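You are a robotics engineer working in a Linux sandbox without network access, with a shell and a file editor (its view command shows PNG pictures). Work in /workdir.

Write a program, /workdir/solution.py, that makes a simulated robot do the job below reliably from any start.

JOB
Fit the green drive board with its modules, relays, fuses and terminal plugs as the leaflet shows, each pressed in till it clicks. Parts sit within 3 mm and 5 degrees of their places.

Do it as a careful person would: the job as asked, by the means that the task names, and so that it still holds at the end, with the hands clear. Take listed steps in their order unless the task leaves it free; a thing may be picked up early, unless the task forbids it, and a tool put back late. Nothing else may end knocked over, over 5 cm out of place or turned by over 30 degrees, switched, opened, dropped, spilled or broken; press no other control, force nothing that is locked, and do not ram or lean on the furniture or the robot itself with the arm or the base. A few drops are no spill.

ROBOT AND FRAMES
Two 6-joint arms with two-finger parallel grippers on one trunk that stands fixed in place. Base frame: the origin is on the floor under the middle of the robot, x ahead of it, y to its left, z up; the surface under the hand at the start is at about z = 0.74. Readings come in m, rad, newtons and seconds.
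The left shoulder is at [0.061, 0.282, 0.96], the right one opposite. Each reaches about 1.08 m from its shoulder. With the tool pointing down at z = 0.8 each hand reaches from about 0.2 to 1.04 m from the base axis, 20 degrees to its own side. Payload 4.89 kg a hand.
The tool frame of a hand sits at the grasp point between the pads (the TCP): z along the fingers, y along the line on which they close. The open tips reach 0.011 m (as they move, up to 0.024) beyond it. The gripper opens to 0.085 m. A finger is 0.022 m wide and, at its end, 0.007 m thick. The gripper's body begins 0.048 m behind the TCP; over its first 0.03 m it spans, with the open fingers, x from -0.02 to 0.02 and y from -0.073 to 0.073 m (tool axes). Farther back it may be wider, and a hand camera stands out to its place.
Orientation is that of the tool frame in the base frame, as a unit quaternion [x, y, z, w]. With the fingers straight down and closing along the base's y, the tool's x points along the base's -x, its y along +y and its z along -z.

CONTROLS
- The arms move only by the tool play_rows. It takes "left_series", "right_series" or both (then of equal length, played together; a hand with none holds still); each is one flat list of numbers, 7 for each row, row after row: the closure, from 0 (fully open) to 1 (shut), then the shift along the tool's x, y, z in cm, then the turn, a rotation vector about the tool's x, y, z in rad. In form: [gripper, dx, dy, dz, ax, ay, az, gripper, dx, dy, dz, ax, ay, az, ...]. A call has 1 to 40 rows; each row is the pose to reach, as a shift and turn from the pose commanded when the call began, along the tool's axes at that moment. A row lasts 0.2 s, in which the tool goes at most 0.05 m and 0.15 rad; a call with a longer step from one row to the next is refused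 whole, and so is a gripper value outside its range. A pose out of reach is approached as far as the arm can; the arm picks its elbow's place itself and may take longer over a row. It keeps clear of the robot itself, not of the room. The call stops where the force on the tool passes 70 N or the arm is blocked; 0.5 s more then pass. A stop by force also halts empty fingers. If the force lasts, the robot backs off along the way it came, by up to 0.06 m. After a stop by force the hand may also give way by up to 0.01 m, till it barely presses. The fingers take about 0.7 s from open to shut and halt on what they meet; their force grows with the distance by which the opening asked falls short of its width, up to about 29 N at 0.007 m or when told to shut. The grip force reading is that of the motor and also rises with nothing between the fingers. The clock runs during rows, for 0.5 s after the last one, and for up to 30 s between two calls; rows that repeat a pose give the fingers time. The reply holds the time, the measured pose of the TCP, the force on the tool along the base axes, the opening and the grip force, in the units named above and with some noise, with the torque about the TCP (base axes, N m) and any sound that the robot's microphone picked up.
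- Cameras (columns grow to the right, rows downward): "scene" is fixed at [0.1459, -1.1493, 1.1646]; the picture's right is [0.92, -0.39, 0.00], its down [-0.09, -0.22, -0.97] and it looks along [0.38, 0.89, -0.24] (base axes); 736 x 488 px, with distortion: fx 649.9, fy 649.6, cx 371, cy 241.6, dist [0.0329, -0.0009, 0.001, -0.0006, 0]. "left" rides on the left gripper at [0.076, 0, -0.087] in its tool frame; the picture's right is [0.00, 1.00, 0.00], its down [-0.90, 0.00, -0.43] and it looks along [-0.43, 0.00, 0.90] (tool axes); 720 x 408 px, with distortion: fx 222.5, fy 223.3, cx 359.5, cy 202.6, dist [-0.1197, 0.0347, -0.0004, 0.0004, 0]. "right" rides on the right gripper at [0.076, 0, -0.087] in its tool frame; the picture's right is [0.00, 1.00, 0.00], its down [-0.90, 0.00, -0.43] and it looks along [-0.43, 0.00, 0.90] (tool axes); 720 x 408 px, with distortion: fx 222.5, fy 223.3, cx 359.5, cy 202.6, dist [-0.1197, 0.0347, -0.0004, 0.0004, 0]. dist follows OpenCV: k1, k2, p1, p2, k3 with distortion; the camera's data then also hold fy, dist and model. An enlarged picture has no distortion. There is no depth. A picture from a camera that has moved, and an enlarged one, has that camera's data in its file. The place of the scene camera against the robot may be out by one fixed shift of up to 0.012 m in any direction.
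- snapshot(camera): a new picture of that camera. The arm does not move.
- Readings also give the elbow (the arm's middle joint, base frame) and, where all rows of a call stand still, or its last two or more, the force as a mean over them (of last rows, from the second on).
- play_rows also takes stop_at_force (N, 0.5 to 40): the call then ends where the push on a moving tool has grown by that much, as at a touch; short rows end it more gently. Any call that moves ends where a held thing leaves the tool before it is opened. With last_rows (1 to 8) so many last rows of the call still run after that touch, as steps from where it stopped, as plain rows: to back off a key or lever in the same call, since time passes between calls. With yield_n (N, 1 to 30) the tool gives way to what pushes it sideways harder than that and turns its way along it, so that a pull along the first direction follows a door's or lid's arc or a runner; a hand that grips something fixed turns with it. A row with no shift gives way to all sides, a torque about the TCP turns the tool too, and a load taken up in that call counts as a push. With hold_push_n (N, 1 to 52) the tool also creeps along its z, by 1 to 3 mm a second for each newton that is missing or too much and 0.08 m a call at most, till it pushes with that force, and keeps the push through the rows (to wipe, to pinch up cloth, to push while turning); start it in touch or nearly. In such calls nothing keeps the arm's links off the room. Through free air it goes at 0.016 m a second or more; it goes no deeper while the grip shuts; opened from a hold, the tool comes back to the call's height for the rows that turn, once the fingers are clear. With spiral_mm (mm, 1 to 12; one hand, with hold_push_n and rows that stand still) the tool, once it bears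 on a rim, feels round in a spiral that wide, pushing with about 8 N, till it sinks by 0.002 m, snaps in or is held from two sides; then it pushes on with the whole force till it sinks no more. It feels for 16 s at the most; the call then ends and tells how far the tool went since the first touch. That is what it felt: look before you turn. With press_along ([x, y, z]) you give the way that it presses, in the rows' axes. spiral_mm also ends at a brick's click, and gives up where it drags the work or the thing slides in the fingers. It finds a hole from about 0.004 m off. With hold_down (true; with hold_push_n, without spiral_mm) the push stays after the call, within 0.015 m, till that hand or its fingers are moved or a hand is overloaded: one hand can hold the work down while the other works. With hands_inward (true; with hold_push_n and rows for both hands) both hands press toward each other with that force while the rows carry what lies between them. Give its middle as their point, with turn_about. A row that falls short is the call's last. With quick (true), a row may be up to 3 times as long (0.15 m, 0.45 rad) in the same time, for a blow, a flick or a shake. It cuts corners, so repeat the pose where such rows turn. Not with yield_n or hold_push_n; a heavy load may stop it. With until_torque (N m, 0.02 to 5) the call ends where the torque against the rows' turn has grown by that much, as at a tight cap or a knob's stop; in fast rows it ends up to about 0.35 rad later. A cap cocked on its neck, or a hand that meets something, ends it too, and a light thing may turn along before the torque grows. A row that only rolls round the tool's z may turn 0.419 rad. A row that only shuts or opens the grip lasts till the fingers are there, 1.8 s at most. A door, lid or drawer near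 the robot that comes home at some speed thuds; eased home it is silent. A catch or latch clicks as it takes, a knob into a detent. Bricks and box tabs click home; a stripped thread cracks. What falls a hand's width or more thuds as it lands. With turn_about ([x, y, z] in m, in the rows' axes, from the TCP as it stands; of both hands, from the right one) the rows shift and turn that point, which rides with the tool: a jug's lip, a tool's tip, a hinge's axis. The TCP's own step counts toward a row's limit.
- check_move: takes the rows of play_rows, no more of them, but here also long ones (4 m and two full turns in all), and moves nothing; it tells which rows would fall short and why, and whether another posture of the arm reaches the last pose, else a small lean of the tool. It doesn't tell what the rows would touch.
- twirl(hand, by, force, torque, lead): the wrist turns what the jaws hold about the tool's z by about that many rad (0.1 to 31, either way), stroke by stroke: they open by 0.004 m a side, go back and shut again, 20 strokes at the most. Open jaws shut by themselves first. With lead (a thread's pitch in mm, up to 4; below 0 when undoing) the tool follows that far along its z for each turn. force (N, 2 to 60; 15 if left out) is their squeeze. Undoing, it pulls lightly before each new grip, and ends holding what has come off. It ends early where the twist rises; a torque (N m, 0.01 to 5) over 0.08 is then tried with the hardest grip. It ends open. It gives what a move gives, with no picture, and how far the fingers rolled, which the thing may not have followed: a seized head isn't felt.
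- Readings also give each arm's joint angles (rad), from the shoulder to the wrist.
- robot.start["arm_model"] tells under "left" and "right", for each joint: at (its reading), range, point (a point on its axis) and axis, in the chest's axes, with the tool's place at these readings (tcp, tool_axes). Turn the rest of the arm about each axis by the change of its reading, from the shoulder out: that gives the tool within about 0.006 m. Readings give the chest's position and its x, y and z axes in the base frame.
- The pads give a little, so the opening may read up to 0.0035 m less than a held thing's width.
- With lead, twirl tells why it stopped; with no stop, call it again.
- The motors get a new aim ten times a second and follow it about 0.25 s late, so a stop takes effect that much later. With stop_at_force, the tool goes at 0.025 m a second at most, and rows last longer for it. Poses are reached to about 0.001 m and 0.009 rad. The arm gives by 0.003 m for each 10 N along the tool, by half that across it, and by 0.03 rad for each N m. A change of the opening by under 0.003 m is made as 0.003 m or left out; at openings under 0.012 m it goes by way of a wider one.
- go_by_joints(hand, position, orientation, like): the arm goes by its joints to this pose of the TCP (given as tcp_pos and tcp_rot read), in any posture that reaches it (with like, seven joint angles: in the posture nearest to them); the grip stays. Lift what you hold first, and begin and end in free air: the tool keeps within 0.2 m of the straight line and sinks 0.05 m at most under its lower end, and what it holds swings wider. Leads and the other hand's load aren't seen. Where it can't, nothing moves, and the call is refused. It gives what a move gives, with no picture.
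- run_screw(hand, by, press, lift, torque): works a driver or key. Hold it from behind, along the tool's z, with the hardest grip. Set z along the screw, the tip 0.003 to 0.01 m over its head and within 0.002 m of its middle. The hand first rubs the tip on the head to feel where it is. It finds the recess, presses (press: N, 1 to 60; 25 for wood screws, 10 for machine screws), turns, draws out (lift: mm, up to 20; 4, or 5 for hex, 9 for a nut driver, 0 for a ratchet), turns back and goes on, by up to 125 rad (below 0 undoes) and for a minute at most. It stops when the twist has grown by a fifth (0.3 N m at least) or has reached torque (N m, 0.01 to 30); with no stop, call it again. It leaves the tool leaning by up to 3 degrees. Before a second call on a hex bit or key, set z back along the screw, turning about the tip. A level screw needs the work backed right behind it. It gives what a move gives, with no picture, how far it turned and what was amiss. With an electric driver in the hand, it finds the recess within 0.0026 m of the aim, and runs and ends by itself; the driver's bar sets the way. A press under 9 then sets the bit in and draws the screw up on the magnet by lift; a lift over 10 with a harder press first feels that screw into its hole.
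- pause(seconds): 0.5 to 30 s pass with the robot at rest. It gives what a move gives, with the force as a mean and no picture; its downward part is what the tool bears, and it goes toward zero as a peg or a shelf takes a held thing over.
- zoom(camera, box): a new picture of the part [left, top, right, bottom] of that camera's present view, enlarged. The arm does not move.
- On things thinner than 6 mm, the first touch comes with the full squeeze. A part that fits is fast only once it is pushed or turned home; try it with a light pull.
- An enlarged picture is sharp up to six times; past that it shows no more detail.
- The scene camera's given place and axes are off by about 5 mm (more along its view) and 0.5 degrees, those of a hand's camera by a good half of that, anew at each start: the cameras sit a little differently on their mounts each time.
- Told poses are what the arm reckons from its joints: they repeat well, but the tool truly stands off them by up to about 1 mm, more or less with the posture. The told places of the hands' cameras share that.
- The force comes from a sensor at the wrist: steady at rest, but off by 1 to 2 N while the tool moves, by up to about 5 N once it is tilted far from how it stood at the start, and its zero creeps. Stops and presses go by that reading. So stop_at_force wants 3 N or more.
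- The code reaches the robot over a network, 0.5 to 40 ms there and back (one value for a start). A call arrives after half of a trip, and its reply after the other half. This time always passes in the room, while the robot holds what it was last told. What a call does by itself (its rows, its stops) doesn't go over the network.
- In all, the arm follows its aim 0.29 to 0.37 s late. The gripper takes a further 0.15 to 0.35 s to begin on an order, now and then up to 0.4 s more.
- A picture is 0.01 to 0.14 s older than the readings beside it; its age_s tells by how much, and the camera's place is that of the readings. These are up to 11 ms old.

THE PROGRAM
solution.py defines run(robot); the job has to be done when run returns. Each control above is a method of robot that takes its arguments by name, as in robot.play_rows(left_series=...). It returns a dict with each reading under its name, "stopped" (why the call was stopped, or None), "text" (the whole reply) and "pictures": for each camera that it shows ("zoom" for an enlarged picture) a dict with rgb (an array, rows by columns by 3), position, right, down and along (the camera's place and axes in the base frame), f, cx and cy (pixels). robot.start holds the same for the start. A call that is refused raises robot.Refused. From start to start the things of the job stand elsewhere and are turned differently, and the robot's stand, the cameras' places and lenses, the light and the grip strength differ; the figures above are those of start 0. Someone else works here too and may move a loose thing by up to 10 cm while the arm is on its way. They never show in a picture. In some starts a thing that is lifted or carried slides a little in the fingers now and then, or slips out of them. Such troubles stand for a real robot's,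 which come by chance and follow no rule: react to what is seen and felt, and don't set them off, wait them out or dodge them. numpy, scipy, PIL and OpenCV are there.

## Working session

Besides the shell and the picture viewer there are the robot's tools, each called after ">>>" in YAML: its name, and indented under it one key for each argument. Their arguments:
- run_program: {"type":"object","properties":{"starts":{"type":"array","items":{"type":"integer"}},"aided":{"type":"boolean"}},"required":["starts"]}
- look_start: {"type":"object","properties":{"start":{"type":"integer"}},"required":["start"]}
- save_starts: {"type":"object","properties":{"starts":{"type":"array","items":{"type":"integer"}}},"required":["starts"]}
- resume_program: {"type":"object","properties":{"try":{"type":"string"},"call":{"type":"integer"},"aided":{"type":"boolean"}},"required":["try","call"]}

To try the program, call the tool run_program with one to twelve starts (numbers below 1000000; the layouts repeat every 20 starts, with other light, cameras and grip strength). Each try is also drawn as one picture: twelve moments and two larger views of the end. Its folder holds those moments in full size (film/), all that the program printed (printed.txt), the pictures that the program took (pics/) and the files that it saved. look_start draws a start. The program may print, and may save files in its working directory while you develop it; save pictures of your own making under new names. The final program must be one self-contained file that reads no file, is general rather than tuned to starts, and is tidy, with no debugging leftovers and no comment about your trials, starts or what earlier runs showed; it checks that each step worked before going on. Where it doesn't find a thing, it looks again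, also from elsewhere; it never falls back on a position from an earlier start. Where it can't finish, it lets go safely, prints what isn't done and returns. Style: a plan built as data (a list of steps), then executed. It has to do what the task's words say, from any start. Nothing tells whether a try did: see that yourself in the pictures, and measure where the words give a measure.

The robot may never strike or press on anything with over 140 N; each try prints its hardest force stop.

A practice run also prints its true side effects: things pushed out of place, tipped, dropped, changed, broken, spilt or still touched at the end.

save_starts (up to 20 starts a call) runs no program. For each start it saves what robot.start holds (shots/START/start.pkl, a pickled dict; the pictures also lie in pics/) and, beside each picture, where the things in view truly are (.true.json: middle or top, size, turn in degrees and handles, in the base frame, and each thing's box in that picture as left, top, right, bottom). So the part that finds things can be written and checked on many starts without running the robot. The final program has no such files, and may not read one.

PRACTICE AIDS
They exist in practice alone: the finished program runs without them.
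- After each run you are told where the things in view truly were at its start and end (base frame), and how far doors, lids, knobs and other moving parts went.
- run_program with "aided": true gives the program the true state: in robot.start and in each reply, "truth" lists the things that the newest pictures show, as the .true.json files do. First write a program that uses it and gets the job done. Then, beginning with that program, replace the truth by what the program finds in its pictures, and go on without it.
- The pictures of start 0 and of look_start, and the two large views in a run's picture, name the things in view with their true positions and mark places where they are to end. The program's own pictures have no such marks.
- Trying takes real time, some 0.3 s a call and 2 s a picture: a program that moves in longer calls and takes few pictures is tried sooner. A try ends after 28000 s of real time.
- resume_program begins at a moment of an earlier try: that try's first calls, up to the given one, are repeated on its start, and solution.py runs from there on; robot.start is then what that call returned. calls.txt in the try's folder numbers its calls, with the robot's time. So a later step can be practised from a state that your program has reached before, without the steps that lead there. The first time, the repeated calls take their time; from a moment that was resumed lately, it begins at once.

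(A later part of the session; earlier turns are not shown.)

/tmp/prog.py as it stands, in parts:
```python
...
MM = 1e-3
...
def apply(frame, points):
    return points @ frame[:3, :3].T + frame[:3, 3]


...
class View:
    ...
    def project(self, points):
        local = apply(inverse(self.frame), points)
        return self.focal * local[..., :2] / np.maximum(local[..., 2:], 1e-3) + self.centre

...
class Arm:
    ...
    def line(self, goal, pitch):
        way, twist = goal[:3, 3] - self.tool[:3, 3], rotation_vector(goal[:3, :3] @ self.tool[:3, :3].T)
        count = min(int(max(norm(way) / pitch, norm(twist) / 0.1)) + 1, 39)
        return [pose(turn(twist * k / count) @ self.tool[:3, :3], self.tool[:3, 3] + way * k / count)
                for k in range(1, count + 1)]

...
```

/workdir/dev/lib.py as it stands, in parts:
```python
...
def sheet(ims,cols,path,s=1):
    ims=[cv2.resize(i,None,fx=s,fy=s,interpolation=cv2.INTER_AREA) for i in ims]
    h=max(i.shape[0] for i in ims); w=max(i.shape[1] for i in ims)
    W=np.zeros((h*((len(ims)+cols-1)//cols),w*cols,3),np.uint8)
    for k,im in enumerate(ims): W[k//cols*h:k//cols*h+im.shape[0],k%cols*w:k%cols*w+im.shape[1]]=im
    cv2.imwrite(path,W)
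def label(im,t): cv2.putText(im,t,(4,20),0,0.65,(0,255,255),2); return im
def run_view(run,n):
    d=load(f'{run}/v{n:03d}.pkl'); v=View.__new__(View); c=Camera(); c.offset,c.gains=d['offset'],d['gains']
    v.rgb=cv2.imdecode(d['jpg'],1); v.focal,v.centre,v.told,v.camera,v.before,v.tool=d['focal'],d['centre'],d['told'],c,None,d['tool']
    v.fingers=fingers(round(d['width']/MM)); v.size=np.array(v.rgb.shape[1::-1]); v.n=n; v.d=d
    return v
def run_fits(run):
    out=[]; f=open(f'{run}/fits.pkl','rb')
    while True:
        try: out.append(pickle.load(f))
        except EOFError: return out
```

```bash
cd /workdir && cat src/p3_robot_model.py dev/debug.py dev/lib.py dev/show.py dev/lg.sh dev/build.py
```

```text
# ---------------------------------------------------------------- the gripper and the arm

OPENING = 0.0852
DOWN = np.diag([-1.0, 1.0, -1.0])
SHOULDER = np.array([0.06, 0.42, 0.96])  # where the first two axes of the left arm meet
UPPER_ARM, FOREARM, SIDE_STEP, WRIST, TOOL = 0.425, 0.392, 0.1335, 0.100, 0.242
JOINT_RANGES = np.array([[-2.9, 2.9], [-1.6, 1.9], [0.25, 2.75], [-1.1, 4.7], [0.2, 2.9], [-2.98, 2.98]])


def tip_length(width):
    """How far the finger tips reach beyond the TCP at this opening."""
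    return np.sqrt(0.0575 ** 2 - (width / 2 - 0.00565) ** 2) - 0.033


@lru_cache(maxsize=None)
def fingers(width_mm):
    """The fingers and their links in the tool's frame."""
    half, tip = width_mm / 2, tip_length(width_mm * MM) / MM
    return Shape(both(lambda s: box("pad", 0, s * (half + 3.75), 22, 7.5, tip - 37.5, tip)
                      + box("finger", 0, s * (half + 6.5), 15, 13, tip - 45, tip - 6)
                      + [Solid("links", rectangle(0, s * 42, -90, 40, 72),
                               rectangle(0, s * (half + 18.5), tip - 36, 40, 35), 0.0)]), 5 * MM)


def skin(solids, pitch):
    """Points all over the solids' sides and ends."""
    points = []
    for _, lower, upper, _ in solids:
        rings = [(lower, upper)] + [(ring, ring.mean(0) + 0 * ring) for ring in (lower, upper)]
        for a, b in rings:
            for i in range(len(a)):
                across, along = (np.linspace(0, 1, int(norm(v) / pitch) + 2)[:, None]
                                 for v in (a[i] - a[i - 1], b[i] - a[i]))
                near, far = (ring[i - 1] + across[:-1] * (ring[i] - ring[i - 1]) for ring in (a, b))
                points.append((near + along[:, None] * (far - near)).reshape(-1, 3))
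    return np.vstack(points)


HAND_POINTS = skin(box("body", 0, 0, 48, 96, -100, -46) + rod("flange", 0, 0, 88, -200, -98)
                   + box("plug", -44, 0, 30, 40, -128, -84) + box("camera", 82, 0, 42, 40, -123, -83), 16 * MM)
HAND_CORNERS = HAND_POINTS[ConvexHull(HAND_POINTS).vertices]


@lru_cache(maxsize=None)
def gripper_points(width_mm):
    solids = fingers(width_mm).solids
    return np.vstack([skin([s], 8 * MM if s.colour == "links" else 3 * MM) for s in solids] + [HAND_POINTS])


def joints(sign, tool):
    """The six joint angles of the left (sign 1) or right (-1) arm for a tool pose; None if out of reach."""
    mirror = np.array([1, sign, 1])
    axes = tool[:3, :3] * mirror * mirror[:, None]
    wrist = tool[:3, 3] * mirror - SHOULDER - TOOL * axes[:, 2]
    if hypot(wrist[0], wrist[1]) <= SIDE_STEP:
        return None
    azimuth = atan2(wrist[1], wrist[0]) + asin(SIDE_STEP / hypot(wrist[0], wrist[1]))
    into_plane = turn(-azimuth * Z)
    wrist, axes = into_plane @ wrist, into_plane @ axes
    pitch, roll = atan2(-axes[0, 2], -axes[2, 2]), asin(np.clip(axes[1, 2], -1, 1))
    out, up = wrist[0] - WRIST * cos(pitch), wrist[2] + WRIST * sin(pitch)
    bend = (out ** 2 + up ** 2 - UPPER_ARM ** 2 - FOREARM ** 2) / (2 * UPPER_ARM * FOREARM)
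    if abs(bend) > 1:
        return None
    elbow = acos(bend)
    lift = atan2(out, up) - atan2(FOREARM * sin(elbow), UPPER_ARM + FOREARM * bend)
    spin = (turn(pitch * Y) @ turn(roll * X)).T @ axes @ DOWN
    angles = np.array([-azimuth, lift, elbow, lift + elbow - pitch, pi / 2 + roll, atan2(spin[1, 0], spin[0, 0])])
    return angles if ((angles > JOINT_RANGES[:, 0]) & (angles < JOINT_RANGES[:, 1])).all() else None


def tool_axes(sign, q):
    mirror = np.array([1, sign, 1])
    axes = turn(-q[0] * Z) @ turn((q[1] + q[2] - q[3]) * Y) @ turn((q[4] - pi / 2) * X) @ turn(q[5] * Z) @ DOWN
    return axes * mirror * mirror[:, None]


def wrist_points(sign, tool, q):
    """Points on the undersides of the three wrist housings."""
    plane, pitch = turn(-q[0] * Z) * np.array([[1], [sign], [1]]), q[1] + q[2] - q[3]
    third = tool[:3, 3] - TOOL * tool[:3, 2]
    second = third - WRIST * plane @ (cos(pitch), 0, -sin(pitch))
    ball = 0.07 * SIGHT_LINES[SIGHT_LINES[:, 2] < 0.3]
    return np.vstack([third + ball, second + ball, second + SIDE_STEP * plane[:, 1] + ball])


def path(sign, start, goal):
    """Tool poses in row-sized steps: the TCP goes straight, the wrist turns within its ranges."""
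    a, b = joints(sign, start), joints(sign, goal)
    if a is None or b is None:
        return None
    way = goal[:3, 3] - start[:3, 3]
    axes = [tool_axes(sign, a + (b - a) * k / 8) for k in range(9)]
    count = int(max(norm(way) / 0.035, 8 * max(map(angle_between, axes, axes[1:])) / 0.12)) + 1
    return [pose(tool_axes(sign, a + (b - a) * k / count), start[:3, 3] + way * k / count) for k in range(1, count + 1)]




# ================================================================ DEV ONLY
import pickle as _pk, time as _time, sys as _sys, traceback as _tb, os as _os
cv2.setNumThreads(1)
np.set_printoptions(precision=3, suppress=True, linewidth=200)
_log = open("log.txt", "w", buffering=1)
_S = dict(n=0, calls=0, t=0.0, truth=None)
def _say(*a):
    print(f"[c{_S['calls']} v{_S['n']} t{_S['t']:.0f} cpu{_time.process_time():.0f}]", *a, file=_log)
def _fmt(T):
    return "None" if T is None else f"p={np.round(T[:3,3]*1e3,1)} up={np.round(T[2,:3],2)} yaw={np.degrees(atan2(T[1,0],T[0,0])):.0f}"
def _ff(f): return f"s{f.score*1e6:.0f} c{f.colour:.2f} e{f.edges:.2f} {_fmt(f.frame)}"
class _Robot:
    def __init__(s, r): s.r, s.Refused, s.start = r, r.Refused, r.start
    def __getattr__(s, name):
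        def call(**kw):
            try: o = getattr(s.r, name)(**kw)
            except s.Refused as e:
                _S['calls'] += 1; _say("REFUSED", name, e); raise
            _S['calls'] += 1; _S['t'] = o.get('time', _S['t']); _S['truth'] = o.get('truth')
            if name == 'play_rows':
                side = 'left' if 'left_series' in kw else 'right'
                ex = [l for l in o['text'].split('\n') if not l.startswith(('left_', 'right_', 'time', 'chest', 'truth')) and 'joints allow' not in l and 'as much as was asked' not in l and 'stops so far' not in l]
                if ex or 'stop_at_force' in kw or 'hold_push_n' in kw:
                    _say("   rows", side, len(kw[side+'_series'])//7, {k: v for k, v in kw.items() if 'series' not in k}, np.array(o[side+'_tcp_pos'])*1e3, o[side+'_force'], o[side+'_gripper_width'], 'STOP' if o['stopped'] else '', ' '.join(ex)[:300])
            return o
        return call
_photo = Arm.photo
def _photo2(self, target, size):
    v = _photo(self, target, size); _S['n'] += 1; v.n = _S['n']
    _pk.dump(dict(jpg=cv2.imencode('.png', v.rgb)[1], focal=v.focal, centre=v.centre, told=v.told, tool=v.tool, width=self.width, side=self.side,
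                  offset=self.camera.offset, gains=self.camera.gains, truth=_S['truth'], target=target, who=_sys._getframe(1).f_code.co_name + '<' + _sys._getframe(2).f_code.co_name), open(f"v{v.n:03d}.pkl", "wb"))
    return v
Arm.photo = _photo2
_names = {id(s): k for k, s in dict(PARTS, stand=STAND).items()}
def _wrap_search(name):
    f = globals()[name]
    def g(views, shape, *a, **k):
        r = f(views, shape, *a, **k); who = _sys._getframe(1).f_code.co_name
        if not who.startswith('search'):
            _say("  ", who, name, [v.n for v in views], _names.get(id(shape), 'board'), _ff(r))
            _pk.dump(([v.n for v in views], _names.get(id(shape), 'board'), r.frame, who), open("fits.pkl", "ab"))
        return r
    globals()[name] = g
for _n in ("search_near", "search_bench", "search_anyhow", "search"): _wrap_search(_n)
_graded = graded
def graded(patches, frame, screens=()):
    r = _graded(patches, frame, screens); who = _sys._getframe(1).f_code.co_name
    if who in ('measure_hold', 'calibrate'):
        _say("  ", who, 'graded', [p.view.n for p in patches], _ff(r))
        _pk.dump(([p.view.n for p in patches], _names.get(id(patches[0].shape), 'board'), r.frame, who), open("fits.pkl", "ab"))
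    return r
def _wrap(cls, name, show):
    f = getattr(cls, name)
    def g(self, *a, **k):
        try: r = f(self, *a, **k)
        except (Trouble, Stuck) as e:
            _say(name, "RAISED", type(e).__name__, e); raise
        m = show(self, r, *a, **k)
        if m is not None: _say(name, m)
        return r
    setattr(cls, name, g)
def _mv(m):
    if m is None: return "None"
    return f"{m.arm.side} -> {m.fixture.name} {_fmt(m.place)} | w{m.grasp.width*1e3:.1f} gap{m.gap*1e3:.1f} tip{np.round(apply(m.grasp.tool, Z*tip_length(m.grasp.width))*1e3,1)} z{np.round(m.grasp.tool[:3,2],2)}"
def _dg(a, b):
    D = inverse(b.tool) @ a.tool; m = (apply(inverse(b.tool), Z*0.015) - apply(inverse(a.tool), Z*0.015)) * 1e3
    return f"moved {m.round(2)} rot {np.degrees(rotation_vector(D[:3,:3])).round(1)}"
_wrap(Planner, 'first_move', lambda s, r, fr, progress_only=False, **k: None if progress_only else _mv(r))
_wrap(Planner, 'move_from_hand', lambda s, r, *a, **k: _mv(r))
_wrap(Job, 'find', lambda s, r, k: f"{k} {_fmt(r)}")
_wrap(Job, 'calibrate', lambda s, r, arm: f"{arm.side} {arm.camera.offset[:3,3]*1e3} {rotation_vector(arm.camera.offset[:3,:3])*1e3}")
_wrap(Job, 'measure_hold', lambda s, r, arm, shape, grasp, *a, **k: _dg(grasp, r if isinstance(r, Grasp) else r[0]))
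_wrap(Job, 'press', lambda s, r, move, goal, *a, **k: f"{r} goal {goal[:3,3]*1e3}")
_wrap(Job, 'set_down', lambda s, r, step, move, goal: f"{r} {move.fixture.name} goal {goal[:3,3]*1e3}")
_wrap(Job, 'check_seat', lambda s, r, step, *a: f"{step.name} {r} =========")
for _n in ('pick', 'bring', 'lower', 'let_go', 'track', 'view_board'): _wrap(Job, _n, lambda *a, **k: None)
_run = run
def run(robot):
    try: _run(_Robot(robot))
    except Exception: _say(_tb.format_exc()); raise
    finally: print(f"calls {_S['calls']} views {_S['n']} sim {_S['t']:.0f} cpu {_time.process_time():.0f}")
import sys,glob,pickle,time,os
src=''.join(open(f).read() for f in sorted(glob.glob('/workdir/src/p[0-9]*.py')))
open('/tmp/prog.py','w').write(src) if not os.path.exists('/tmp/prog.py') or open('/tmp/prog.py').read()!=src else None
sys.path.insert(0,'/tmp')
from prog import *
import prog
cv2.setNumThreads(1)
np.set_printoptions(precision=4,suppress=True,linewidth=170)
def load(f): return pickle.load(open(f,'rb'))
d=np.radians
REST={'relay':turn(-pi/2*Y),'yellow fuse':turn(d(88)*X),'pink fuse':turn(d(88)*X),'green plug':turn(d(90)*X),'orange plug':turn(d(90)*X),'radio':turn(d(107)*Y)@turn(pi*Z)}
HGT={'bridge':27,'controller':19,'converter':21,'radio':37,'relay':34,'yellow fuse':30.6,'pink fuse':30.6,'green plug':25,'orange plug':25,'stand':14,'board':28}
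BOARD=Shape(bare_board(),BOARD_GRAIN)
SH=dict(PARTS,stand=STAND,board=BOARD)
def kind_of(name):
    for k in ('bridge','controller','converter','radio','relay','stand'):
        if k in name: return k
    if name=='drive board': return 'board'
    if name.endswith('fuse'): return name
    if name.endswith('terminal plug'): return name.split()[0]+' plug'
def true_pose(t):
    k=kind_of(t['name']); R=turn(d(t['yaw'])*Z)@(REST.get(k,np.eye(3)) if t['tilt']>30 else np.eye(3))
    p=np.array(t['centre'])-R@[0,0,HGT[k]*5e-4]; p[2]+=0.74-(SH[k].corners@R.T+p)[:,2].min()
    return k,pose(R,p)
def err(sh,A,B):
    a=min(angle_between(A,B),angle_between(A@pose(turn(pi*Z)),B) if sh.symmetric else 9)
    return (apply(A,sh.middle)-apply(B,sh.middle))*1e3,np.degrees(a)
def draw(view,shape,T,im=None,col=(0,255,255),screens=()):
    im=view.rgb[:,:,::-1].copy() if im is None else im
    P=apply(T,shape.outline(apply(inverse(T),view.eye))[0]); P=P[view.shows(P,screens)]
    for u in view.project(P): cv2.circle(im,tuple(np.round(u*16).astype(int)),12,col,-1,cv2.LINE_AA,4)
    return im
def old_view(pic,cam): return View(pic,cam,pose(pic['tcp'][1],pic['tcp'][0]),pic['width'])
def old_cams(dn):
    DL=load('/workdir/dev/deltas.pkl'); out={}
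    for side in ('left','right'):
        c=Camera(); x=DL[dn,side]; c.offset=pose(turn(x[3:]),x[:3]); c.gains=white_balance([load(f)['rgb'] for f in sorted(glob.glob(f'{dn}/survey_{side}_*.pkl'))]); out[side]=c
    return out
def sheet(ims,cols,path,s=1):
    ims=[cv2.resize(i,None,fx=s,fy=s,interpolation=cv2.INTER_AREA) for i in ims]
    h=max(i.shape[0] for i in ims); w=max(i.shape[1] for i in ims)
    W=np.zeros((h*((len(ims)+cols-1)//cols),w*cols,3),np.uint8)
    for k,im in enumerate(ims): W[k//cols*h:k//cols*h+im.shape[0],k%cols*w:k%cols*w+im.shape[1]]=im
    cv2.imwrite(path,W)
def label(im,t): cv2.putText(im,t,(4,20),0,0.65,(0,255,255),2); return im
def run_view(run,n):
    d=load(f'{run}/v{n:03d}.pkl'); v=View.__new__(View); c=Camera(); c.offset,c.gains=d['offset'],d['gains']
    v.rgb=cv2.imdecode(d['jpg'],1); v.focal,v.centre,v.told,v.camera,v.before,v.tool=d['focal'],d['centre'],d['told'],c,None,d['tool']
    v.fingers=fingers(round(d['width']/MM)); v.size=np.array(v.rgb.shape[1::-1]); v.n=n; v.d=d
    return v
def run_fits(run):
    out=[]; f=open(f'{run}/fits.pkl','rb')
    while True:
        try: out.append(pickle.load(f))
        except EOFError: return out
# show.py run cols scale n... : views with their fits drawn (n followed by 'r' = raw; 'c' = crop x3 round the last fit)
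from lib import *
run=sys.argv[1]; run=glob.glob(f'/workdir/runs/{run}*')[0] if not os.path.isdir(run) else run
F=run_fits(run); ims=[]
for a in sys.argv[4:]:
    n=int(a.rstrip('rc')); v=run_view(run,n); im=v.rgb[:,:,::-1].copy(); last={}
    for ns,k,T,who in F:
        if n in ns: last[k]=T
    if 'c' in a:
        k=[k for k in last if k!='board'][-1]; u=v.project(apply(last[k],SH[k].middle)); s=max(1.0,200/(SH[k].radius*v.focal/norm(last[k][:3,3]-v.eye))/1.2)
        M=np.array([[s,0,300-s*u[0]],[0,s,205-s*u[1]]]); v.rgb=cv2.warpAffine(v.rgb,M,(600,411),flags=cv2.INTER_CUBIC); v.focal*=s; v.centre=v.centre*s+M[:,2]; v.size=np.array([600,411]); im=v.rgb[:,:,::-1].copy(); last={k:last[k]}
    if 'r' not in a:
        for k,T in last.items(): draw(v,SH[k],T,im,(255,255,0) if k=='board' else (0,255,255))
    ims.append(label(im,f"{n} {v.d['who']}"))
sheet(ims,int(sys.argv[2]),'/workdir/pics/show.png',float(sys.argv[3]))
#!/bin/bash
# lg.sh run from_call to_call [exclude-regex]
f=$(ls -d /workdir/runs/$1*|head -1)/log.txt
awk -v a=$2 -v b=$3 '{n=substr($1,3)+0; if (n>=a && n<=b) print}' $f | grep -Ev "${4:-^$}" | sed -E 's/ t[0-9]+ cpu[0-9]+\]/]/; s/ +/ /g; s/\[ /[/g; s/ \]/]/g; s/search_//; s/\{.stop_at_force.: ([0-9]+)\}/F\1/; s/-0\. /0 /g; s/([0-9])\.([] ])/\1\2/g' | cut -c1-${W:-210}
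import glob,sys
src=''.join(open(f).read() for f in sorted(glob.glob('/workdir/src/p[0-9]*.py')))
for extra in sys.argv[1:]: src+=open('/workdir/dev/'+extra+'.py').read()
open('/workdir/solution.py','w').write(src); compile(src,'solution.py','exec'); print(len(src.split('\n')),'lines')
```

```bash
cd /workdir && ls runs | tail -30 | tr '\n' ' '; du -sh runs; df -h /workdir | tail -1; python3 dev/show.py 013_start1 3 0.8 171 171r 172r 170r 169r 173r && cp pics/show.png pics/a.png; python3 dev/show.py 013_start2 3 0.8 60 60r 59r 61r 41r 41 && cp pics/show.png pics/b.png
```

```text
002_start0 003_start0 004_start0 005_start8 006_start1 006_start10 006_start13 006_start14 006_start16 006_start18 006_start2 006_start3 006_start4 006_start5 006_start6 006_start9 007_start8 008_start8 009_start8 010_start8 011_start8 012_start3 013_start0 013_start1 013_start2 013_start3 014_start0 014_start2 014_start3 015_start3 2.1G	runs
/dev/vda        252G  3.6G   78G   5% /
```

View /workdir/pics/a.png

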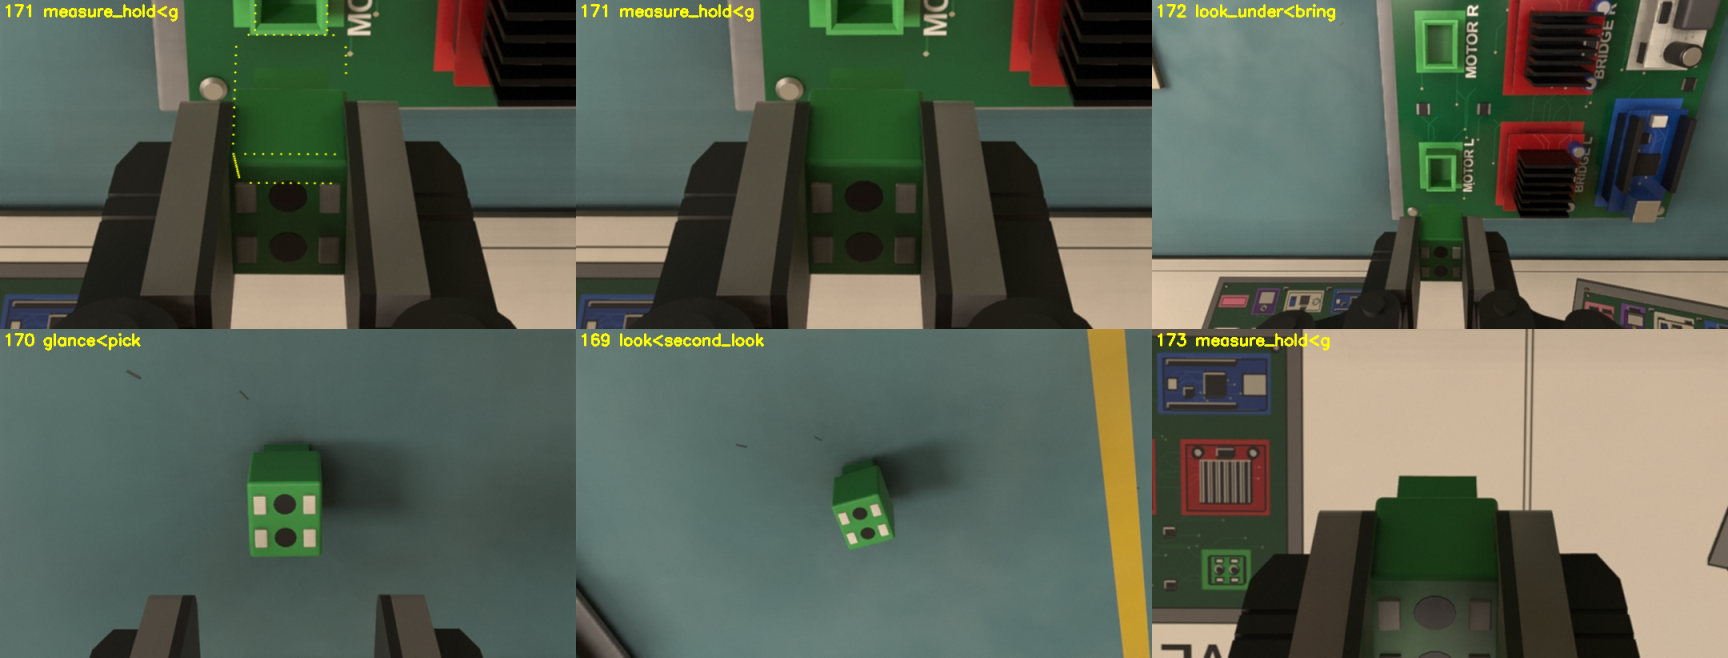

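View /workdir/pics/b.png

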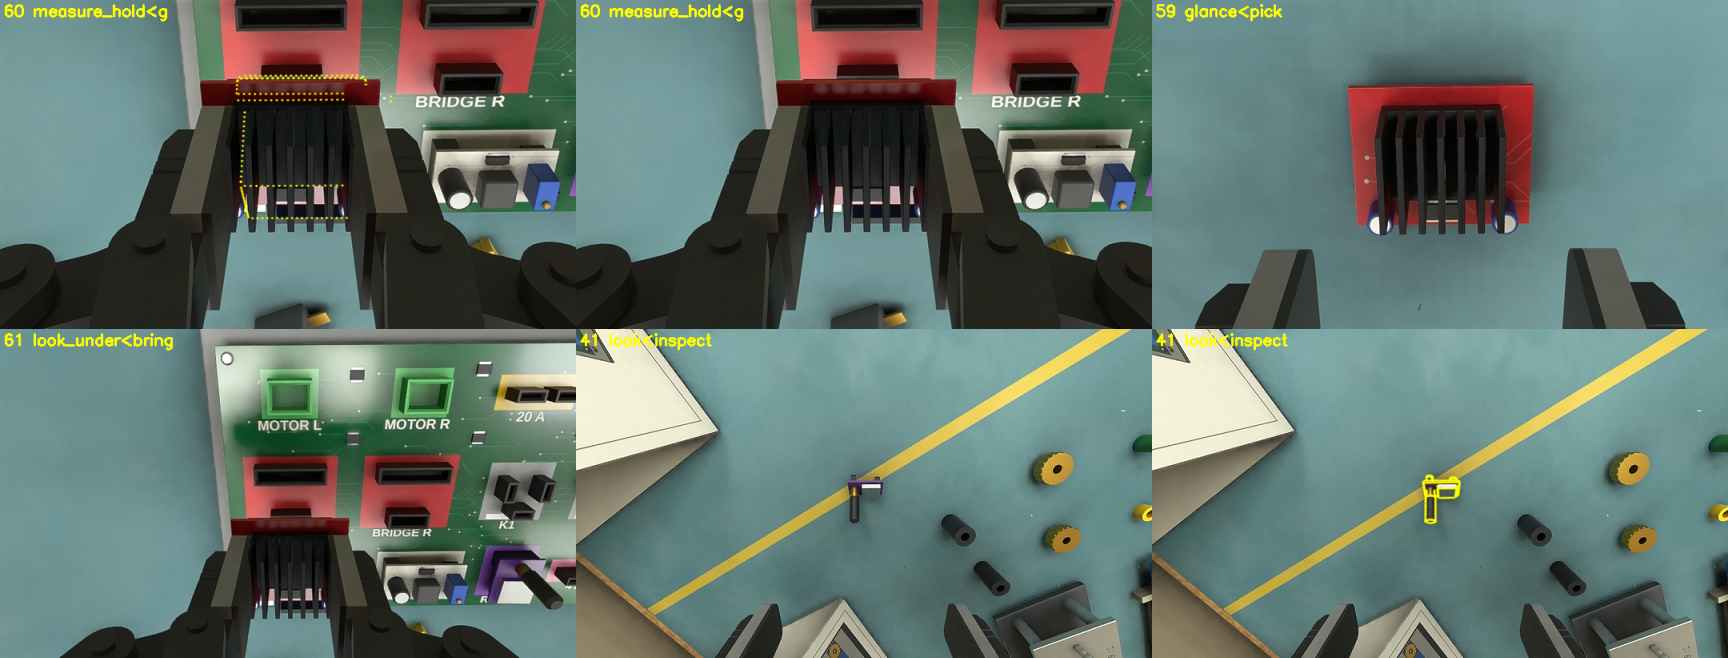

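```bash
cd /workdir && for r in 012_start3 013_start0 013_start1 013_start2 013_start3; do echo == $r; grep -E "measure_hold (moved|graded|search|RAISED)|left the tool|find (con|rad|bri|rel|pin|yel|ora|gre)" runs/$r/log.txt | sed -E 's/ t[0-9]+ cpu[0-9]+\]/]/; s/ +/ /g; s/\[ /[/g; s/p=.*//; s/measure_hold //' | awk '{printf "%s%s", ($3=="find"?"\n":" "), substr($0, index($0,$3))}' | cut -c1-420; echo; done
```

```text
== 012_start3

find controller  graded [20] s1357 c0.32 e0.81  moved [0.4 -0.03 -0.18] rot [0.1 -0.2 0.2]
find converter  graded [27] s1252 c0.72 e0.86  moved [0.35 0.15 0.14] rot [-0.2 0.2 0.2] graded [29] s1313 c0.75 e0.90  moved [-0.02 -0.01 0.16] rot [-0.1 0. -0. ]
find converter  graded [33] s1089 c0.54 e0.84  moved [0.4 -0.13 0.18] rot [0.2 0.2 -0.2]
find radio  graded [40] s554 c0.53 e0.53  search [40] radio s766 c0.56 e0.71  moved [-0.35 -0.61 1.58] rot [0.2 -2.6 0.1]
find radio  graded [44] s906 c0.49 e0.85  moved [-0.28 -0.5 -0.08] rot [-0.4 0.1 0.4] graded [46] s984 c0.55 e0.88  moved [0.03 -0.07 -0.06] rot [-0.1 0.3 0.2]
find radio  graded [50] s920 c0.53 e0.83  moved [-0.24 -0.7 -0.1 ] rot [-0.3 -0.2 0.2]
find bridge  graded [57] s755 c0.20 e0.70  moved [-0.12 -0.37 0.01] rot [0. -0.1 -0.1]
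find bridge  graded [66] s682 c0.34 e0.65  moved [-0.08 -0.41 0.07] rot [0.1 -0. -0. ]
find bridge  graded [75] s779 c0.53 e0.63  moved [-0.16 0.15 0.02] rot [-0.1 -0.2 0.2]
find bridge  graded [82] s738 c0.29 e0.77  moved [0.03 0.22 -0.08] rot [-0.2 -0.6 0. ]
find bridge  graded [91] s722 c0.47 e0.62  moved [0.32 -0.05 0.08] rot [-0.1 -0.5 0.2]

== 013_start0

find controller  graded [22] s1337 c0.22 e0.85  moved [-0.2 0.03 -0.25] rot [-0.3 -0.1 0.3]
find converter  graded [30] s1333 c0.78 e0.88  moved [-0.15 0.36 -0.13] rot [-0.3 -0.9 0.1]
find radio  graded [38] s1047 c0.72 e0.90  moved [-0.19 0.41 0.06] rot [0.1 -0.2 -0.1] graded [40] s1058 c0.73 e0.88  moved [0.1 -0.19 0.08] rot [0.1 -0. -0.1]
find radio  graded [45] s895 c0.66 e0.73  moved [0.08 0.27 0.05] rot [-0.1 0.6 0. ] graded [47] s964 c0.58 e0.83  moved [-0.16 -0.11 0.08] rot [-0.1 0.5 0.1]
find radio  graded [52] s880 c0.64 e0.73  moved [-0.31 0.46 -0.06] rot [-0. 0.4 -0. ] graded [54] s974 c0.60 e0.83  moved [0.07 -0.4 -0.04] rot [0. 0.5 0. ]
find radio  graded [59] s433 c0.49 e0.46  search [59] radio s538 c0.54 e0.53  moved [0.6 -1.58 -1.43] rot [-2. -0.4 1.5] graded [61] s523 c0.47 e0.55  search [61] radio s844 c0.50 e0.85  moved [-0.46 1.22 0.15] rot [-3.7 0.3 -1.6]
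find radio  graded [68] s949 c0.65 e0.79  moved [-0.27 0.37 0. ] rot [0.3 0.3 -0.2] graded [70] s954 c0.59 e0.83  moved [0.03 0.08 0.01] rot [0.1 0.1 0. ]
find radio  graded [75] s849 c0.65 e0.69  moved [-0.15 0.59 -0.05] rot [0.3 0.1 -0.3] graded [77] s964 c0.62 e0.81  moved [-0.49 -0.52 -0.07] rot [0.1 0.2 0.1]
find radio  graded [82] s435 c0.53 e0.45  search [82] radio s758 c0.58 e0.74  moved [-0.42 -0.46 -0.19] rot [-2.9 0.3 -1.1] graded [84] s828 c0.48 e0.86  moved [-0.07 0.26 -0.03] rot [-0.5 -0.2 0.3]
find radio  graded [89] s616 c0.56 e0.60  search [89] radio s709 c0.59 e0.65  moved [-0.6 0.18 1.35] rot [-0.4 3.7 0.2]
find bridge  graded [97] s364 c0.27 e0.35  search [97] bridge s866 c0.54 e0.48  moved [-1.04 1.32 10.21] rot [0.8 19.7 -1.2] graded [99] s747 c0.39 e0.52  search [99] bridge s678 c0.35 e0.52  moved [-0.34 -0.3 -0.01] rot [-0. -0.3 0. ]
find bridge  graded [107] s614 c0.31 e0.67  moved [-0.05 0.05 0.01] rot [-0. 0.9 0.1]
find relay  rows left 24 {} [521.7 58.5 848.7] [1.1, 0.0, 0.4] 0.0 STOP stopped in row 9 (left hand): the held thing left the tool; the commanded pose is now the measured one
find relay  graded [118] s733 c0.34 e0.82  moved [-0.5 0.28 0.05] rot [-0.2 -0.2 0. ]
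find relay  graded [123] s1200 c0.75 e0.87  moved [-0.17 0.37 -0.18] rot [0.2 0.1 -0.1]
find relay  graded [131] s1172 c0.71 e0.85  moved [-0.28 0.23 -0.05] rot [0. 0.2 -0.2]
find relay  graded [136] s536 c0.53 e0.39  search [136] relay s817 c0.62 e0.72  moved [-3.01 0.16 2.63] rot [-0.3 -1.1 0.1]
find relay  graded [141] s889 c0.62 e0.82  moved [-0.26 0.33 -0.18] rot [0.1 0.5 -0.1]
find pink fuse  rows right 1 {} [835.7 -100.2 772.4] [0.1, -0.7, 1.3] 0.0 STOP stopped in row 1 (right hand): the held thing left the tool; the commanded pose is now the measured one
find pink fuse  graded [152] s632 c0.74 e0.42  search [152] pink fuse s1011 c0.80 e0.87  moved [-0.86 0.57 -0.56] rot [-0.5 -0.4 -0.2]
find pink fuse  graded [157] s571 c0.53 e0.53  search [157] pink fuse s718 c0.51 e0.75  moved [-0.82 0.08 -0.36] rot [0. 1.8 -0.2]
find pink fuse  graded [162] s399 c0.67 e0.79  moved [-0.25 0.28 -0.05] rot [-0.1 0.1 0. ]

== 013_start1

find controller  graded [20] s1504 c0.41 e0.81  moved [0.17 0.16 -0.15] rot [0.1 -0.3 0.1]
find converter  graded [28] s888 c0.33 e0.81  moved [0.26 -0.29 0. ] rot [-0.1 -0. -0.2]
find radio  graded [42] s853 c0.54 e0.80  moved [-0.32 -0.09 -0.07] rot [0.1 -0.4 0.4]
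find radio  graded [47] s919 c0.54 e0.87  moved [0.08 0.14 0.09] rot [0.3 0.8 -0.2]
find radio  graded [52] s929 c0.65 e0.88  moved [0.19 -0.2 -0.02] rot [0. 0.2 -0.1] graded [54] s909 c0.57 e0.90  moved [-0.28 0.1 -0.02] rot [-0.1 0. -0.1]
find radio  graded [59] s591 c0.34 e0.64  moved [-0.24 -0.04 -0. ] rot [0.5 -0.4 -0.5]
find bridge  graded [67] s731 c0.25 e0.65  moved [0.48 -0. 0.12] rot [-0.1 -0.1 0.1]
find bridge  graded [75] s852 c0.35 e0.66  moved [0.37 -0.09 -0.03] rot [0. 0.8 -0. ]
find relay  graded [83] s1199 c0.64 e0.89  moved [0.65 0.18 -0.03] rot [-0. -0.2 0.2]
find relay  graded [88] s1029 c0.79 e0.67  moved [0.87 -0.01 -0.02] rot [0. -0.2 -0. ]
find relay  graded [93] s551 c0.17 e0.89  moved [0.27 -0.18 -0.13] rot [-0. 0.3 0.1]
find relay  graded [101] s569 c0.27 e0.80  moved [0.03 0.09 0.03] rot [0. -0.2 -0.1]
find relay  graded [106] s810 c0.39 e0.85  moved [-0.22 0.26 -0.16] rot [-0.2 0.1 0.1]
find pink fuse  graded [114] s506 c0.72 e0.66  moved [0.8 0.28 0.05] rot [-0.1 -0. 0.2]
find pink fuse  graded [119] s257 c0.36 e0.76  moved [-0.03 0.29 -0.02] rot [-0.2 -0.1 0. ]
find yellow fuse  graded [127] s190 c0.32 e0.37  search [127] yellow fuse s455 c0.27 e0.80  moved [-3.23 0.62 4.47] rot [0.1 -6.9 0.2] graded [129] s143 c0.15 e0.38  search [129] yellow fuse s319 c0.21 e0.71  moved [0.63 -1.66 1.16] rot [-0.1 3.7 -0. ]
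find yellow fuse  graded [134] s255 c0.31 e0.78  moved [0.14 0.14 -0.01] rot [-0. -0. 0.]
find orange plug  graded [142] s583 c0.67 e0.55  search [142] orange plug s637 c0.69 e0.69  moved [-0.14 0.11 -0.1 ] rot [0. -0.8 0. ]
find orange plug  graded [147] s342 c0.43 e0.72  moved [0.03 0.25 -0.03] rot [-0. -0. -0.]
find green plug  graded [155] s310 c0.46 e0.56  search [155] green plug s360 c0.50 e0.70  moved [1.59 0.12 2.34] rot [0. -36.9 -0.2] graded [157] s413 c0.70 e0.62  search [157] green plug s481 c0.65 e0.78  moved [-1.89 0.08 -3.24] rot [0. 37.2 -0.1] graded [159] s269 c0.39 e0.53  search [159] green plug s308 c0.37 e0.66  moved [2.41 -0.21 -1.19] rot [-0.1 -21.1 0. ] graded [161] s397 c0.58 e0.67  moved [0.67 0.04 0.0
find green plug  graded [166] s152 c0.34 e0.44  search [166] green plug s212 c0.41 e0.63  moved [-2.57 -0.57 5.31] rot [0.1 -4.4 -0.1]
find green plug  graded [171] s164 c0.45 e0.27  search [171] green plug s381 c0.85 e0.51  moved [1.49 0.85 14.41] rot [-0.3 40.7 0.1] graded [173] s30 c0.29 e0.07  search [173] green plug s75 c0.29 e0.16  RAISED Trouble the part does not sit in the fingers as it should
find green plug  graded [179] s40 c0.14 e0.24  search [179] green plug s204 c0.22 e0.64  moved [1.5 -0.7 1.02] rot [-0. -37.1 -0.1] graded [181] s178 c0.17 e0.62  moved [0.32 0.22 0.02] rot [-0. 0.1 -0. ]
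find green plug  graded [197] s140 c0.13 e0.56  search [197] green plug s164 c0.15 e0.61  moved [-0.51 0.11 -0.7 ] rot [0. -0. -0.1]
find green plug  graded [216] s234 c0.47 e0.50  search [216] green plug s343 c0.83 e0.34  moved [3.71 -0.6 14.56] rot [0.1 9.3 -0.1] graded [218] s-38 c0.07 e0.13  search [218] green plug s63 c0.25 e0.18  RAISED Trouble the part does not sit in the fingers as it should
find green plug  graded [224] s82 c0.26 e0.23  search [224] green plug s318 c0.41 e0.54  moved [0.3 -0.67 2.47] rot [-0.4 10.8 -0.7] graded [226] s296 c0.31 e0.55  search [226] green plug s240 c0.39 e0.51  moved [0.31 0.14 -0. ] rot [-0.1 -0.1 -0.1]
find green plug  graded [233] s256 c0.41 e0.48  search [233] green plug s282 c0.33 e0.67  moved [1.97 -0.01 1.96] rot [0.2 34.6 -0. ] graded [235] s111 c0.05 e0.54  search [235] green plug s301 c0.19 e0.84  moved [-3.21 0.11 -1.4 ] rot [0.1 -27.1 -0.2] graded [237] s205 c0.24 e0.54  search [237] green plug s251 c0.23 e0.65  moved [1.84 0.12 -1.22] rot [-0. -24.5 0. ] graded [239] s417 c0.61 e0.64  moved [0.16 0.27 -0
find green plug  graded [244] s178 c0.50 e0.28  search [244] green plug s394 c0.88 e0.52  moved [0.95 0.53 14.83] rot [0. 42.3 0. ] graded [246] s42 c0.32 e0.06  search [246] green plug s95 c0.36 e0.16  RAISED Trouble the part does not sit in the fingers as it should
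find green plug  graded [252] s68 c0.14 e0.32  search [252] green plug s195 c0.16 e0.63  moved [-0.79 0.37 -2.91] rot [-0.2 -4.4 -0.1]
find green plug  graded [259] s180 c0.46 e0.30  search [259] green plug s401 c0.76 e0.51  moved [2.44 1.6 8.99] rot [-0.2 17.1 0.1] graded [261] s-46 c0.17 e0.05  search [261] green plug s227 c0.42 e0.52  moved [-2.61 1.23 -2.34] rot [0.2 -22.5 -0.1] graded [263] s266 c0.72 e0.37  search [263] green plug s367 c0.94 e0.29  RAISED Trouble the part does not sit in the fingers as it should
find green plug  graded [269] s170 c0.45 e0.28  search [269] green plug s362 c0.95 e0.54  moved [3.68 -0.06 14.41] rot [-0. -18.4 0. ] graded [271] s285 c0.79 e0.41  search [271] green plug s484 c0.79 e0.71  moved [0.24 0.33 2.81] rot [0.6 24.9 0.2] graded [273] s291 c0.75 e0.27  search [273] green plug s385 c0.69 e0.52  moved [4.71 0.13 11.72] rot [0.3 -6.1 -0.1]
find green plug 
find green plug 

== 013_start2

find controller  graded [20] s1534 c0.43 e0.83  moved [0.25 0.24 -0.12] rot [0. 0.1 -0. ]
find converter 
find converter  graded [31] s248 c0.38 e0.33  search [31] converter s753 c0.69 e0.76  moved [0.41 -1.93 7.18] rot [0. 2.4 0.1]
find radio  graded [39] s992 c0.62 e0.72  moved [0.59 0.33 0.06] rot [-0.1 -0. -0.2]
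find radio  graded [44] s899 c0.50 e0.88  moved [0.06 0.35 0.07] rot [0.1 0.8 -0.2]
find radio  graded [49] s514 c0.49 e0.55  search [49] radio s788 c0.53 e0.80  moved [-0.13 0.42 0.32] rot [3. 0.9 -0.8]
find bridge  rows right 24 {} [392.8 -59.7 841.9] [-1.2, -0.8, 0.2] 0.0 STOP stopped in row 9 (right hand): the held thing left the tool; the commanded pose is now the measured one
find bridge  graded [60] s615 c0.51 e0.45  search [60] bridge s788 c0.51 e0.63  moved [-5.62 2.59 8.35] rot [-0.1 31.1 -0. ] graded [62] s566 c0.29 e0.60  search [62] bridge s678 c0.35 e0.59  moved [5.71 -0.59 4.41] rot [-0.9 -30.8 1.3]
find bridge  graded [69] s777 c0.36 e0.74  moved [-0.07 0.19 -0.03] rot [0.1 -0.5 -0.3] graded [71] s763 c0.36 e0.74  moved [-0.44 -0.27 0.13] rot [0.1 -0.6 -0.1] graded [73] s733 c0.36 e0.72  moved [-0.07 -0.05 0.2 ] rot [0.1 -0.4 -0.1] graded [75] s800 c0.39 e0.76  moved [-0.21 0.11 0.19] rot [0.1 0. -0.1]
find bridge 
find bridge  graded [87] s787 c0.25 e0.75  moved [0.2 0.05 0.04] rot [0. 0. 0.]
find relay  graded [95] s1009 c0.84 e0.90  moved [-0.15 -0.44 -0.05] rot [-0.1 -0.1 -0.1] rows left 14 {'stop_at_force': 5} [458.5 -59.7 820.7] [1.5, 2.1, -1.0] 0.0 STOP stopped in row 6 (left hand): the held thing left the tool; the commanded pose is now the measured one
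find relay  graded [102] s1032 c0.56 e0.91  moved [0.28 -0.22 -0.17] rot [-0. 0.4 0. ]
find relay  graded [110] s547 c0.40 e0.59  search [110] relay s748 c0.45 e0.83  moved [-0.99 0.48 -0.11] rot [0.2 -0.4 0.2]
find relay  graded [115] s1084 c0.61 e0.91  moved [-0.14 -0.36 -0.11] rot [-0.2 0.2 -0.1]
find pink fuse  graded [139] s1072 c0.84 e0.91  moved [-0.25 0.39 -0.09] rot [-0.1 -0.3 0.2]
find pink fuse  graded [144] s478 c0.76 e0.76  moved [0.71 -0. 0.04] rot [0. -0.2 -0.1]
find pink fuse  graded [149] s324 c0.48 e0.76  moved [0. 0.14 -0.03] rot [-0. 0.1 0. ]
find pink fuse 

== 013_start3

find controller  graded [20] s1353 c0.32 e0.80  moved [0.16 0.04 -0.26] rot [-0.1 -0.3 0.1]
find converter  graded [28] s1072 c0.52 e0.84  moved [-0.27 -0.02 0.16] rot [-0. 0.1 0.4]
find radio  graded [36] s716 c0.54 e0.67  moved [0.13 -0.5 0.04] rot [-0. -0.7 -0.2]
find radio  graded [41] s528 c0.48 e0.50  search [41] radio s682 c0.49 e0.64  moved [0.73 -0.79 -2.06] rot [-2.6 -0.9 0.9]
find radio  graded [48] s921 c0.52 e0.83  moved [0.18 0.24 0.06] rot [-0. -1. 0.1]
find radio  graded [55] s733 c0.28 e0.84  moved [-0.69 -0.24 0.08] rot [0.2 0.4 -0.1]
find radio  graded [60] s881 c0.63 e0.85  moved [-0.45 0.25 -0.02] rot [0.3 -0.7 0.1]
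find bridge  graded [68] s714 c0.30 e0.62  moved [0.02 -0.35 0.1 ] rot [0. -0.4 0. ]
find bridge  graded [76] s603 c0.19 e0.61  search [76] bridge s626 c0.31 e0.61  moved [0.38 -0.36 0.07] rot [-0.1 0.2 0.2]
find relay  graded [84] s553 c0.37 e0.70  moved [0.42 0. 0. ] rot [0.1 0.2 0.1]
find relay  graded [89] s882 c0.53 e0.75  moved [0.32 0.15 -0.07] rot [0.1 -0.6 -0. ]
find relay  graded [97] s334 c0.14 e0.67  moved [0.01 -0.24 0.02] rot [0.1 -0.4 0.1]
find relay  graded [102] s1000 c0.53 e0.90  moved [0.24 -0.07 -0.1 ] rot [-0.1 0.4 0.1]
find pink fuse 
find pink fuse 
find pink fuse  graded [116] s1103 c0.83 e0.90  moved [-0.19 -0.34 -0. ] rot [0.1 -0.1 0.2]
find pink fuse  graded [121] s682 c0.60 e0.66  moved [0.09 0.03 -0.08] rot [-0.1 0.4 0.1] graded [123] s629 c0.53 e0.65  moved [0.5 0.02 -0.02] rot [-0. 0.3 0. ] graded [125] s659 c0.56 e0.66  moved [-0.47 0.03 -0.09] rot [-0. 0.3 -0. ] graded [127] s1126 c0.93 e0.95  moved [0.05 0.13 0.1 ] rot [-0.1 -0.5 0.1]
find pink fuse  graded [132] s515 c0.37 e0.58  search [132] pink fuse s583 c0.39 e0.70  moved [-1.59 0.37 2.66] rot [-0.6 14.9 0.6] graded [134] s1001 c0.96 e0.68  moved [0.1 0.02 -0.08] rot [0. 0.1 -0. ]
find pink fuse  graded [139] s650 c0.55 e0.57  search [139] pink fuse s738 c0.57 e0.71  moved [-1.72 0.17 1.5 ] rot [-0.5 5. 0.8]
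find pink fuse  graded [144] s319 c0.45 e0.77  moved [-0.28 -0.02 -0.07] rot [-0. 0.1 0. ]
find yellow fuse 
find yellow fuse  graded [206] s280 c0.66 e0.35  search [206] yellow fuse s532 c0.63 e0.71  moved [-6.07 0.53 8.54] rot [0. -9. 0.4] graded [208] s437 c0.47 e0.69  moved [0.34 0.11 -0.01] rot [-0. 0.2 0.1]
find yellow fuse  graded [213] s433 c0.73 e0.48  search [213] yellow fuse s573 c0.76 e0.69  moved [0.93 0.09 -0. ] rot [0. -5.5 0.2] graded [215] s456 c0.69 e0.52  search [215] yellow fuse s562 c0.71 e0.72  moved [0.34 -0.19 0.79] rot [-0.3 2.8 0.4]
find yellow fuse  graded [220] s351 c0.48 e0.81  moved [0.07 -0.29 -0.03] rot [0.1 -0.2 -0. ]
find yellow fuse 
find yellow fuse 
find yellow fuse  graded [238] s395 c0.73 e0.23  search [238] yellow fuse s646 c0.73 e0.44  moved [-1.94 1.27 9.19] rot [0.4 29.3 -0.4] graded [240] s374 c0.44 e0.36  search [240] yellow fuse s508 c0.68 e0.56  moved [0.91 -1.43 0.9 ] rot [0.7 -33.3 -1.9] graded [242] s590 c0.95 e0.53  search [242] yellow fuse s763 c0.78 e0.59  moved [2.12 1.47 -5.42] rot [-0.4 22. -0. ] graded [244] s574 c0.53 e0.56  search [244] yel
find yellow fuse 
find yellow fuse 
find yellow fuse 
find yellow fuse 
```

```bash
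cd /workdir && cat > dev/face.py <<'E'
# face.py: rectified faces of fitted parts
from lib import *
def face(run,n,kind,o,u,v,half=(18,18),T=None):
    vw=run_view(run,n)
    T=[t for ns,k,t,w in run_fits(run) if n in ns and k==kind][-1] if T is None else T
    s=0.08
    a,b=np.meshgrid(np.arange(-half[0],half[0],s),np.arange(half[1],-half[1],-s))
    P=(np.array(o)+a[...,None]*np.array(u)+b[...,None]*np.array(v))*MM
    px=vw.project(apply(T,P)).astype('f4')
    im=cv2.remap(vw.rgb[:,:,::-1].copy(),px,None,cv2.INTER_CUBIC)
    im=np.clip(255*(im/255.)**0.7,0,255).astype('u1')
    for t in range(-30,31,5):
        x=int((t+half[0])/s); y=int((half[1]-t)/s)
        cv2.line(im,(x,0),(x,8 if t else 20),(0,255,255),1); cv2.line(im,(0,y),(8 if t else 20,y),(0,255,255),1)
    return label(im,f'{kind} {n}')
if __name__=='__main__':
    for r in ('013_start0','013_start1','013_start2','013_start3'):
        print(r,[(ns[0],k,np.round(T[2,:3],1).tolist()) for ns,k,T,w in run_fits('/workdir/runs/'+r) if w=='glance' and ('plug' in k or 'fuse' in k or k=='bridge')][:22])
E
cd dev && python3 face.py
```

```text
013_start0 [(96, 'bridge', [0.0, 0.0, 1.0]), (101, 'bridge', [0.0, -0.0, 1.0]), (106, 'bridge', [0.0, 0.0, 1.0]), (109, 'bridge', [-0.0, 0.0, 1.0]), (148, 'pink fuse', [-0.0, 1.0, 0.0]), (151, 'pink fuse', [0.0, 1.0, 0.0]), (156, 'pink fuse', [-0.0, 1.0, 0.0]), (161, 'pink fuse', [0.0, -0.0, 1.0]), (164, 'pink fuse', [-0.0, -0.0, 1.0])]
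013_start1 [(66, 'bridge', [-0.0, 0.0, 1.0]), (69, 'bridge', [0.0, -0.0, 1.0]), (74, 'bridge', [0.0, -0.0, 1.0]), (77, 'bridge', [0.0, -0.0, 1.0]), (113, 'pink fuse', [-0.0, -1.0, 0.0]), (118, 'pink fuse', [-0.0, 0.0, 1.0]), (121, 'pink fuse', [0.0, 0.0, 1.0]), (126, 'yellow fuse', [0.0, 1.0, 0.0]), (133, 'yellow fuse', [0.0, -0.0, 1.0]), (136, 'yellow fuse', [0.0, 0.0, 1.0]), (141, 'orange plug', [-0.0, -1.0, 0.0]), (146, 'orange plug', [-0.0, -0.0, 1.0]), (149, 'orange plug', [0.0, 0.0, 1.0]), (154, 'green plug', [0.0, -1.0, -0.0]), (165, 'green plug', [-0.0, 1.0, 0.0]), (170, 'green plug', [-0.0, 0.0, 1.0]), (178, 'green plug', [0.0, -1.0, -0.0]), (196, 'green plug', [-1.0, -0.0, 0.0]), (215, 'green plug', [0.0, -0.0, 1.0]), (223, 'green plug', [-0.1, 0.8, -0.6]), (232, 'green plug', [0.0, -1.0, 0.0]), (243, 'green plug', [-0.0, 0.0, 1.0])]
013_start2 [(56, 'bridge', [0.0, -0.0, 1.0]), (59, 'bridge', [-0.0, -0.0, 1.0]), (68, 'bridge', [-0.3, -0.0, 1.0]), (77, 'bridge', [-0.0, -0.0, 1.0]), (86, 'bridge', [-0.0, -0.0, 1.0]), (89, 'bridge', [-0.0, -0.0, 1.0]), (138, 'pink fuse', [0.0, 1.0, 0.0]), (143, 'pink fuse', [-0.0, 1.0, 0.0]), (148, 'pink fuse', [0.0, -0.0, 1.0]), (151, 'pink fuse', [0.0, 0.0, 1.0]), (285, 'pink fuse', [-0.0, 0.0, 1.0])]
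013_start3 [(67, 'bridge', [0.0, 0.0, 1.0]), (70, 'bridge', [-0.0, -0.0, 1.0]), (75, 'bridge', [-0.0, -0.0, 1.0]), (78, 'bridge', [-0.0, -0.0, 1.0]), (109, 'pink fuse', [0.0, -1.0, 0.0]), (112, 'pink fuse', [0.0, 1.0, 0.0]), (115, 'pink fuse', [0.0, 1.0, 0.0]), (120, 'pink fuse', [0.0, 1.0, 0.0]), (131, 'pink fuse', [0.0, 1.0, 0.0]), (138, 'pink fuse', [0.0, 1.0, 0.0]), (143, 'pink fuse', [0.0, -0.0, 1.0]), (146, 'pink fuse', [-0.0, -0.0, 1.0]), (205, 'yellow fuse', [0.0, -1.0, 0.0]), (212, 'yellow fuse', [-0.0, -1.0, -0.2]), (219, 'yellow fuse', [-0.0, 0.0, 1.0]), (222, 'yellow fuse', [-0.0, 0.0, 1.0]), (227, 'yellow fuse', [0.1, 0.3, 1.0]), (232, 'yellow fuse', [0.1, 0.3, 1.0]), (237, 'yellow fuse', [0.1, 0.3, 1.0])]
```

```bash
cd /workdir/dev && python3 - <<'E'
from face import *
R='/workdir/runs/013_start'
ims=[face(R+'1',170,'green plug',(0,0,25),X,Y),face(R+'1',146,'orange plug',(0,0,25),X,Y),face(R+'1',118,'pink fuse',(0,0,30.6),X,Y),face(R+'1',133,'yellow fuse',(0,0,30.6),X,Y),
face(R+'1',154,'green plug',(0,-7.5,13),X,Z),face(R+'1',165,'green plug',(0,7.5,13),X,Z),face(R+'1',141,'orange plug',(0,-7.5,13),X,Z),face(R+'1',113,'pink fuse',(0,-3.9,15),X,Z),
face(R+'1',126,'yellow fuse',(0,3.9,15),X,Z),face(R+'2',59,'bridge',(0,0,27),X,Y),face(R+'1',66,'bridge',(0,0,27),X,Y),face(R+'2',59,'bridge',(0,13,15),X,Z)]
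sheet(ims,4,'/workdir/pics/a.png')
E
```

```text
(no output)
```

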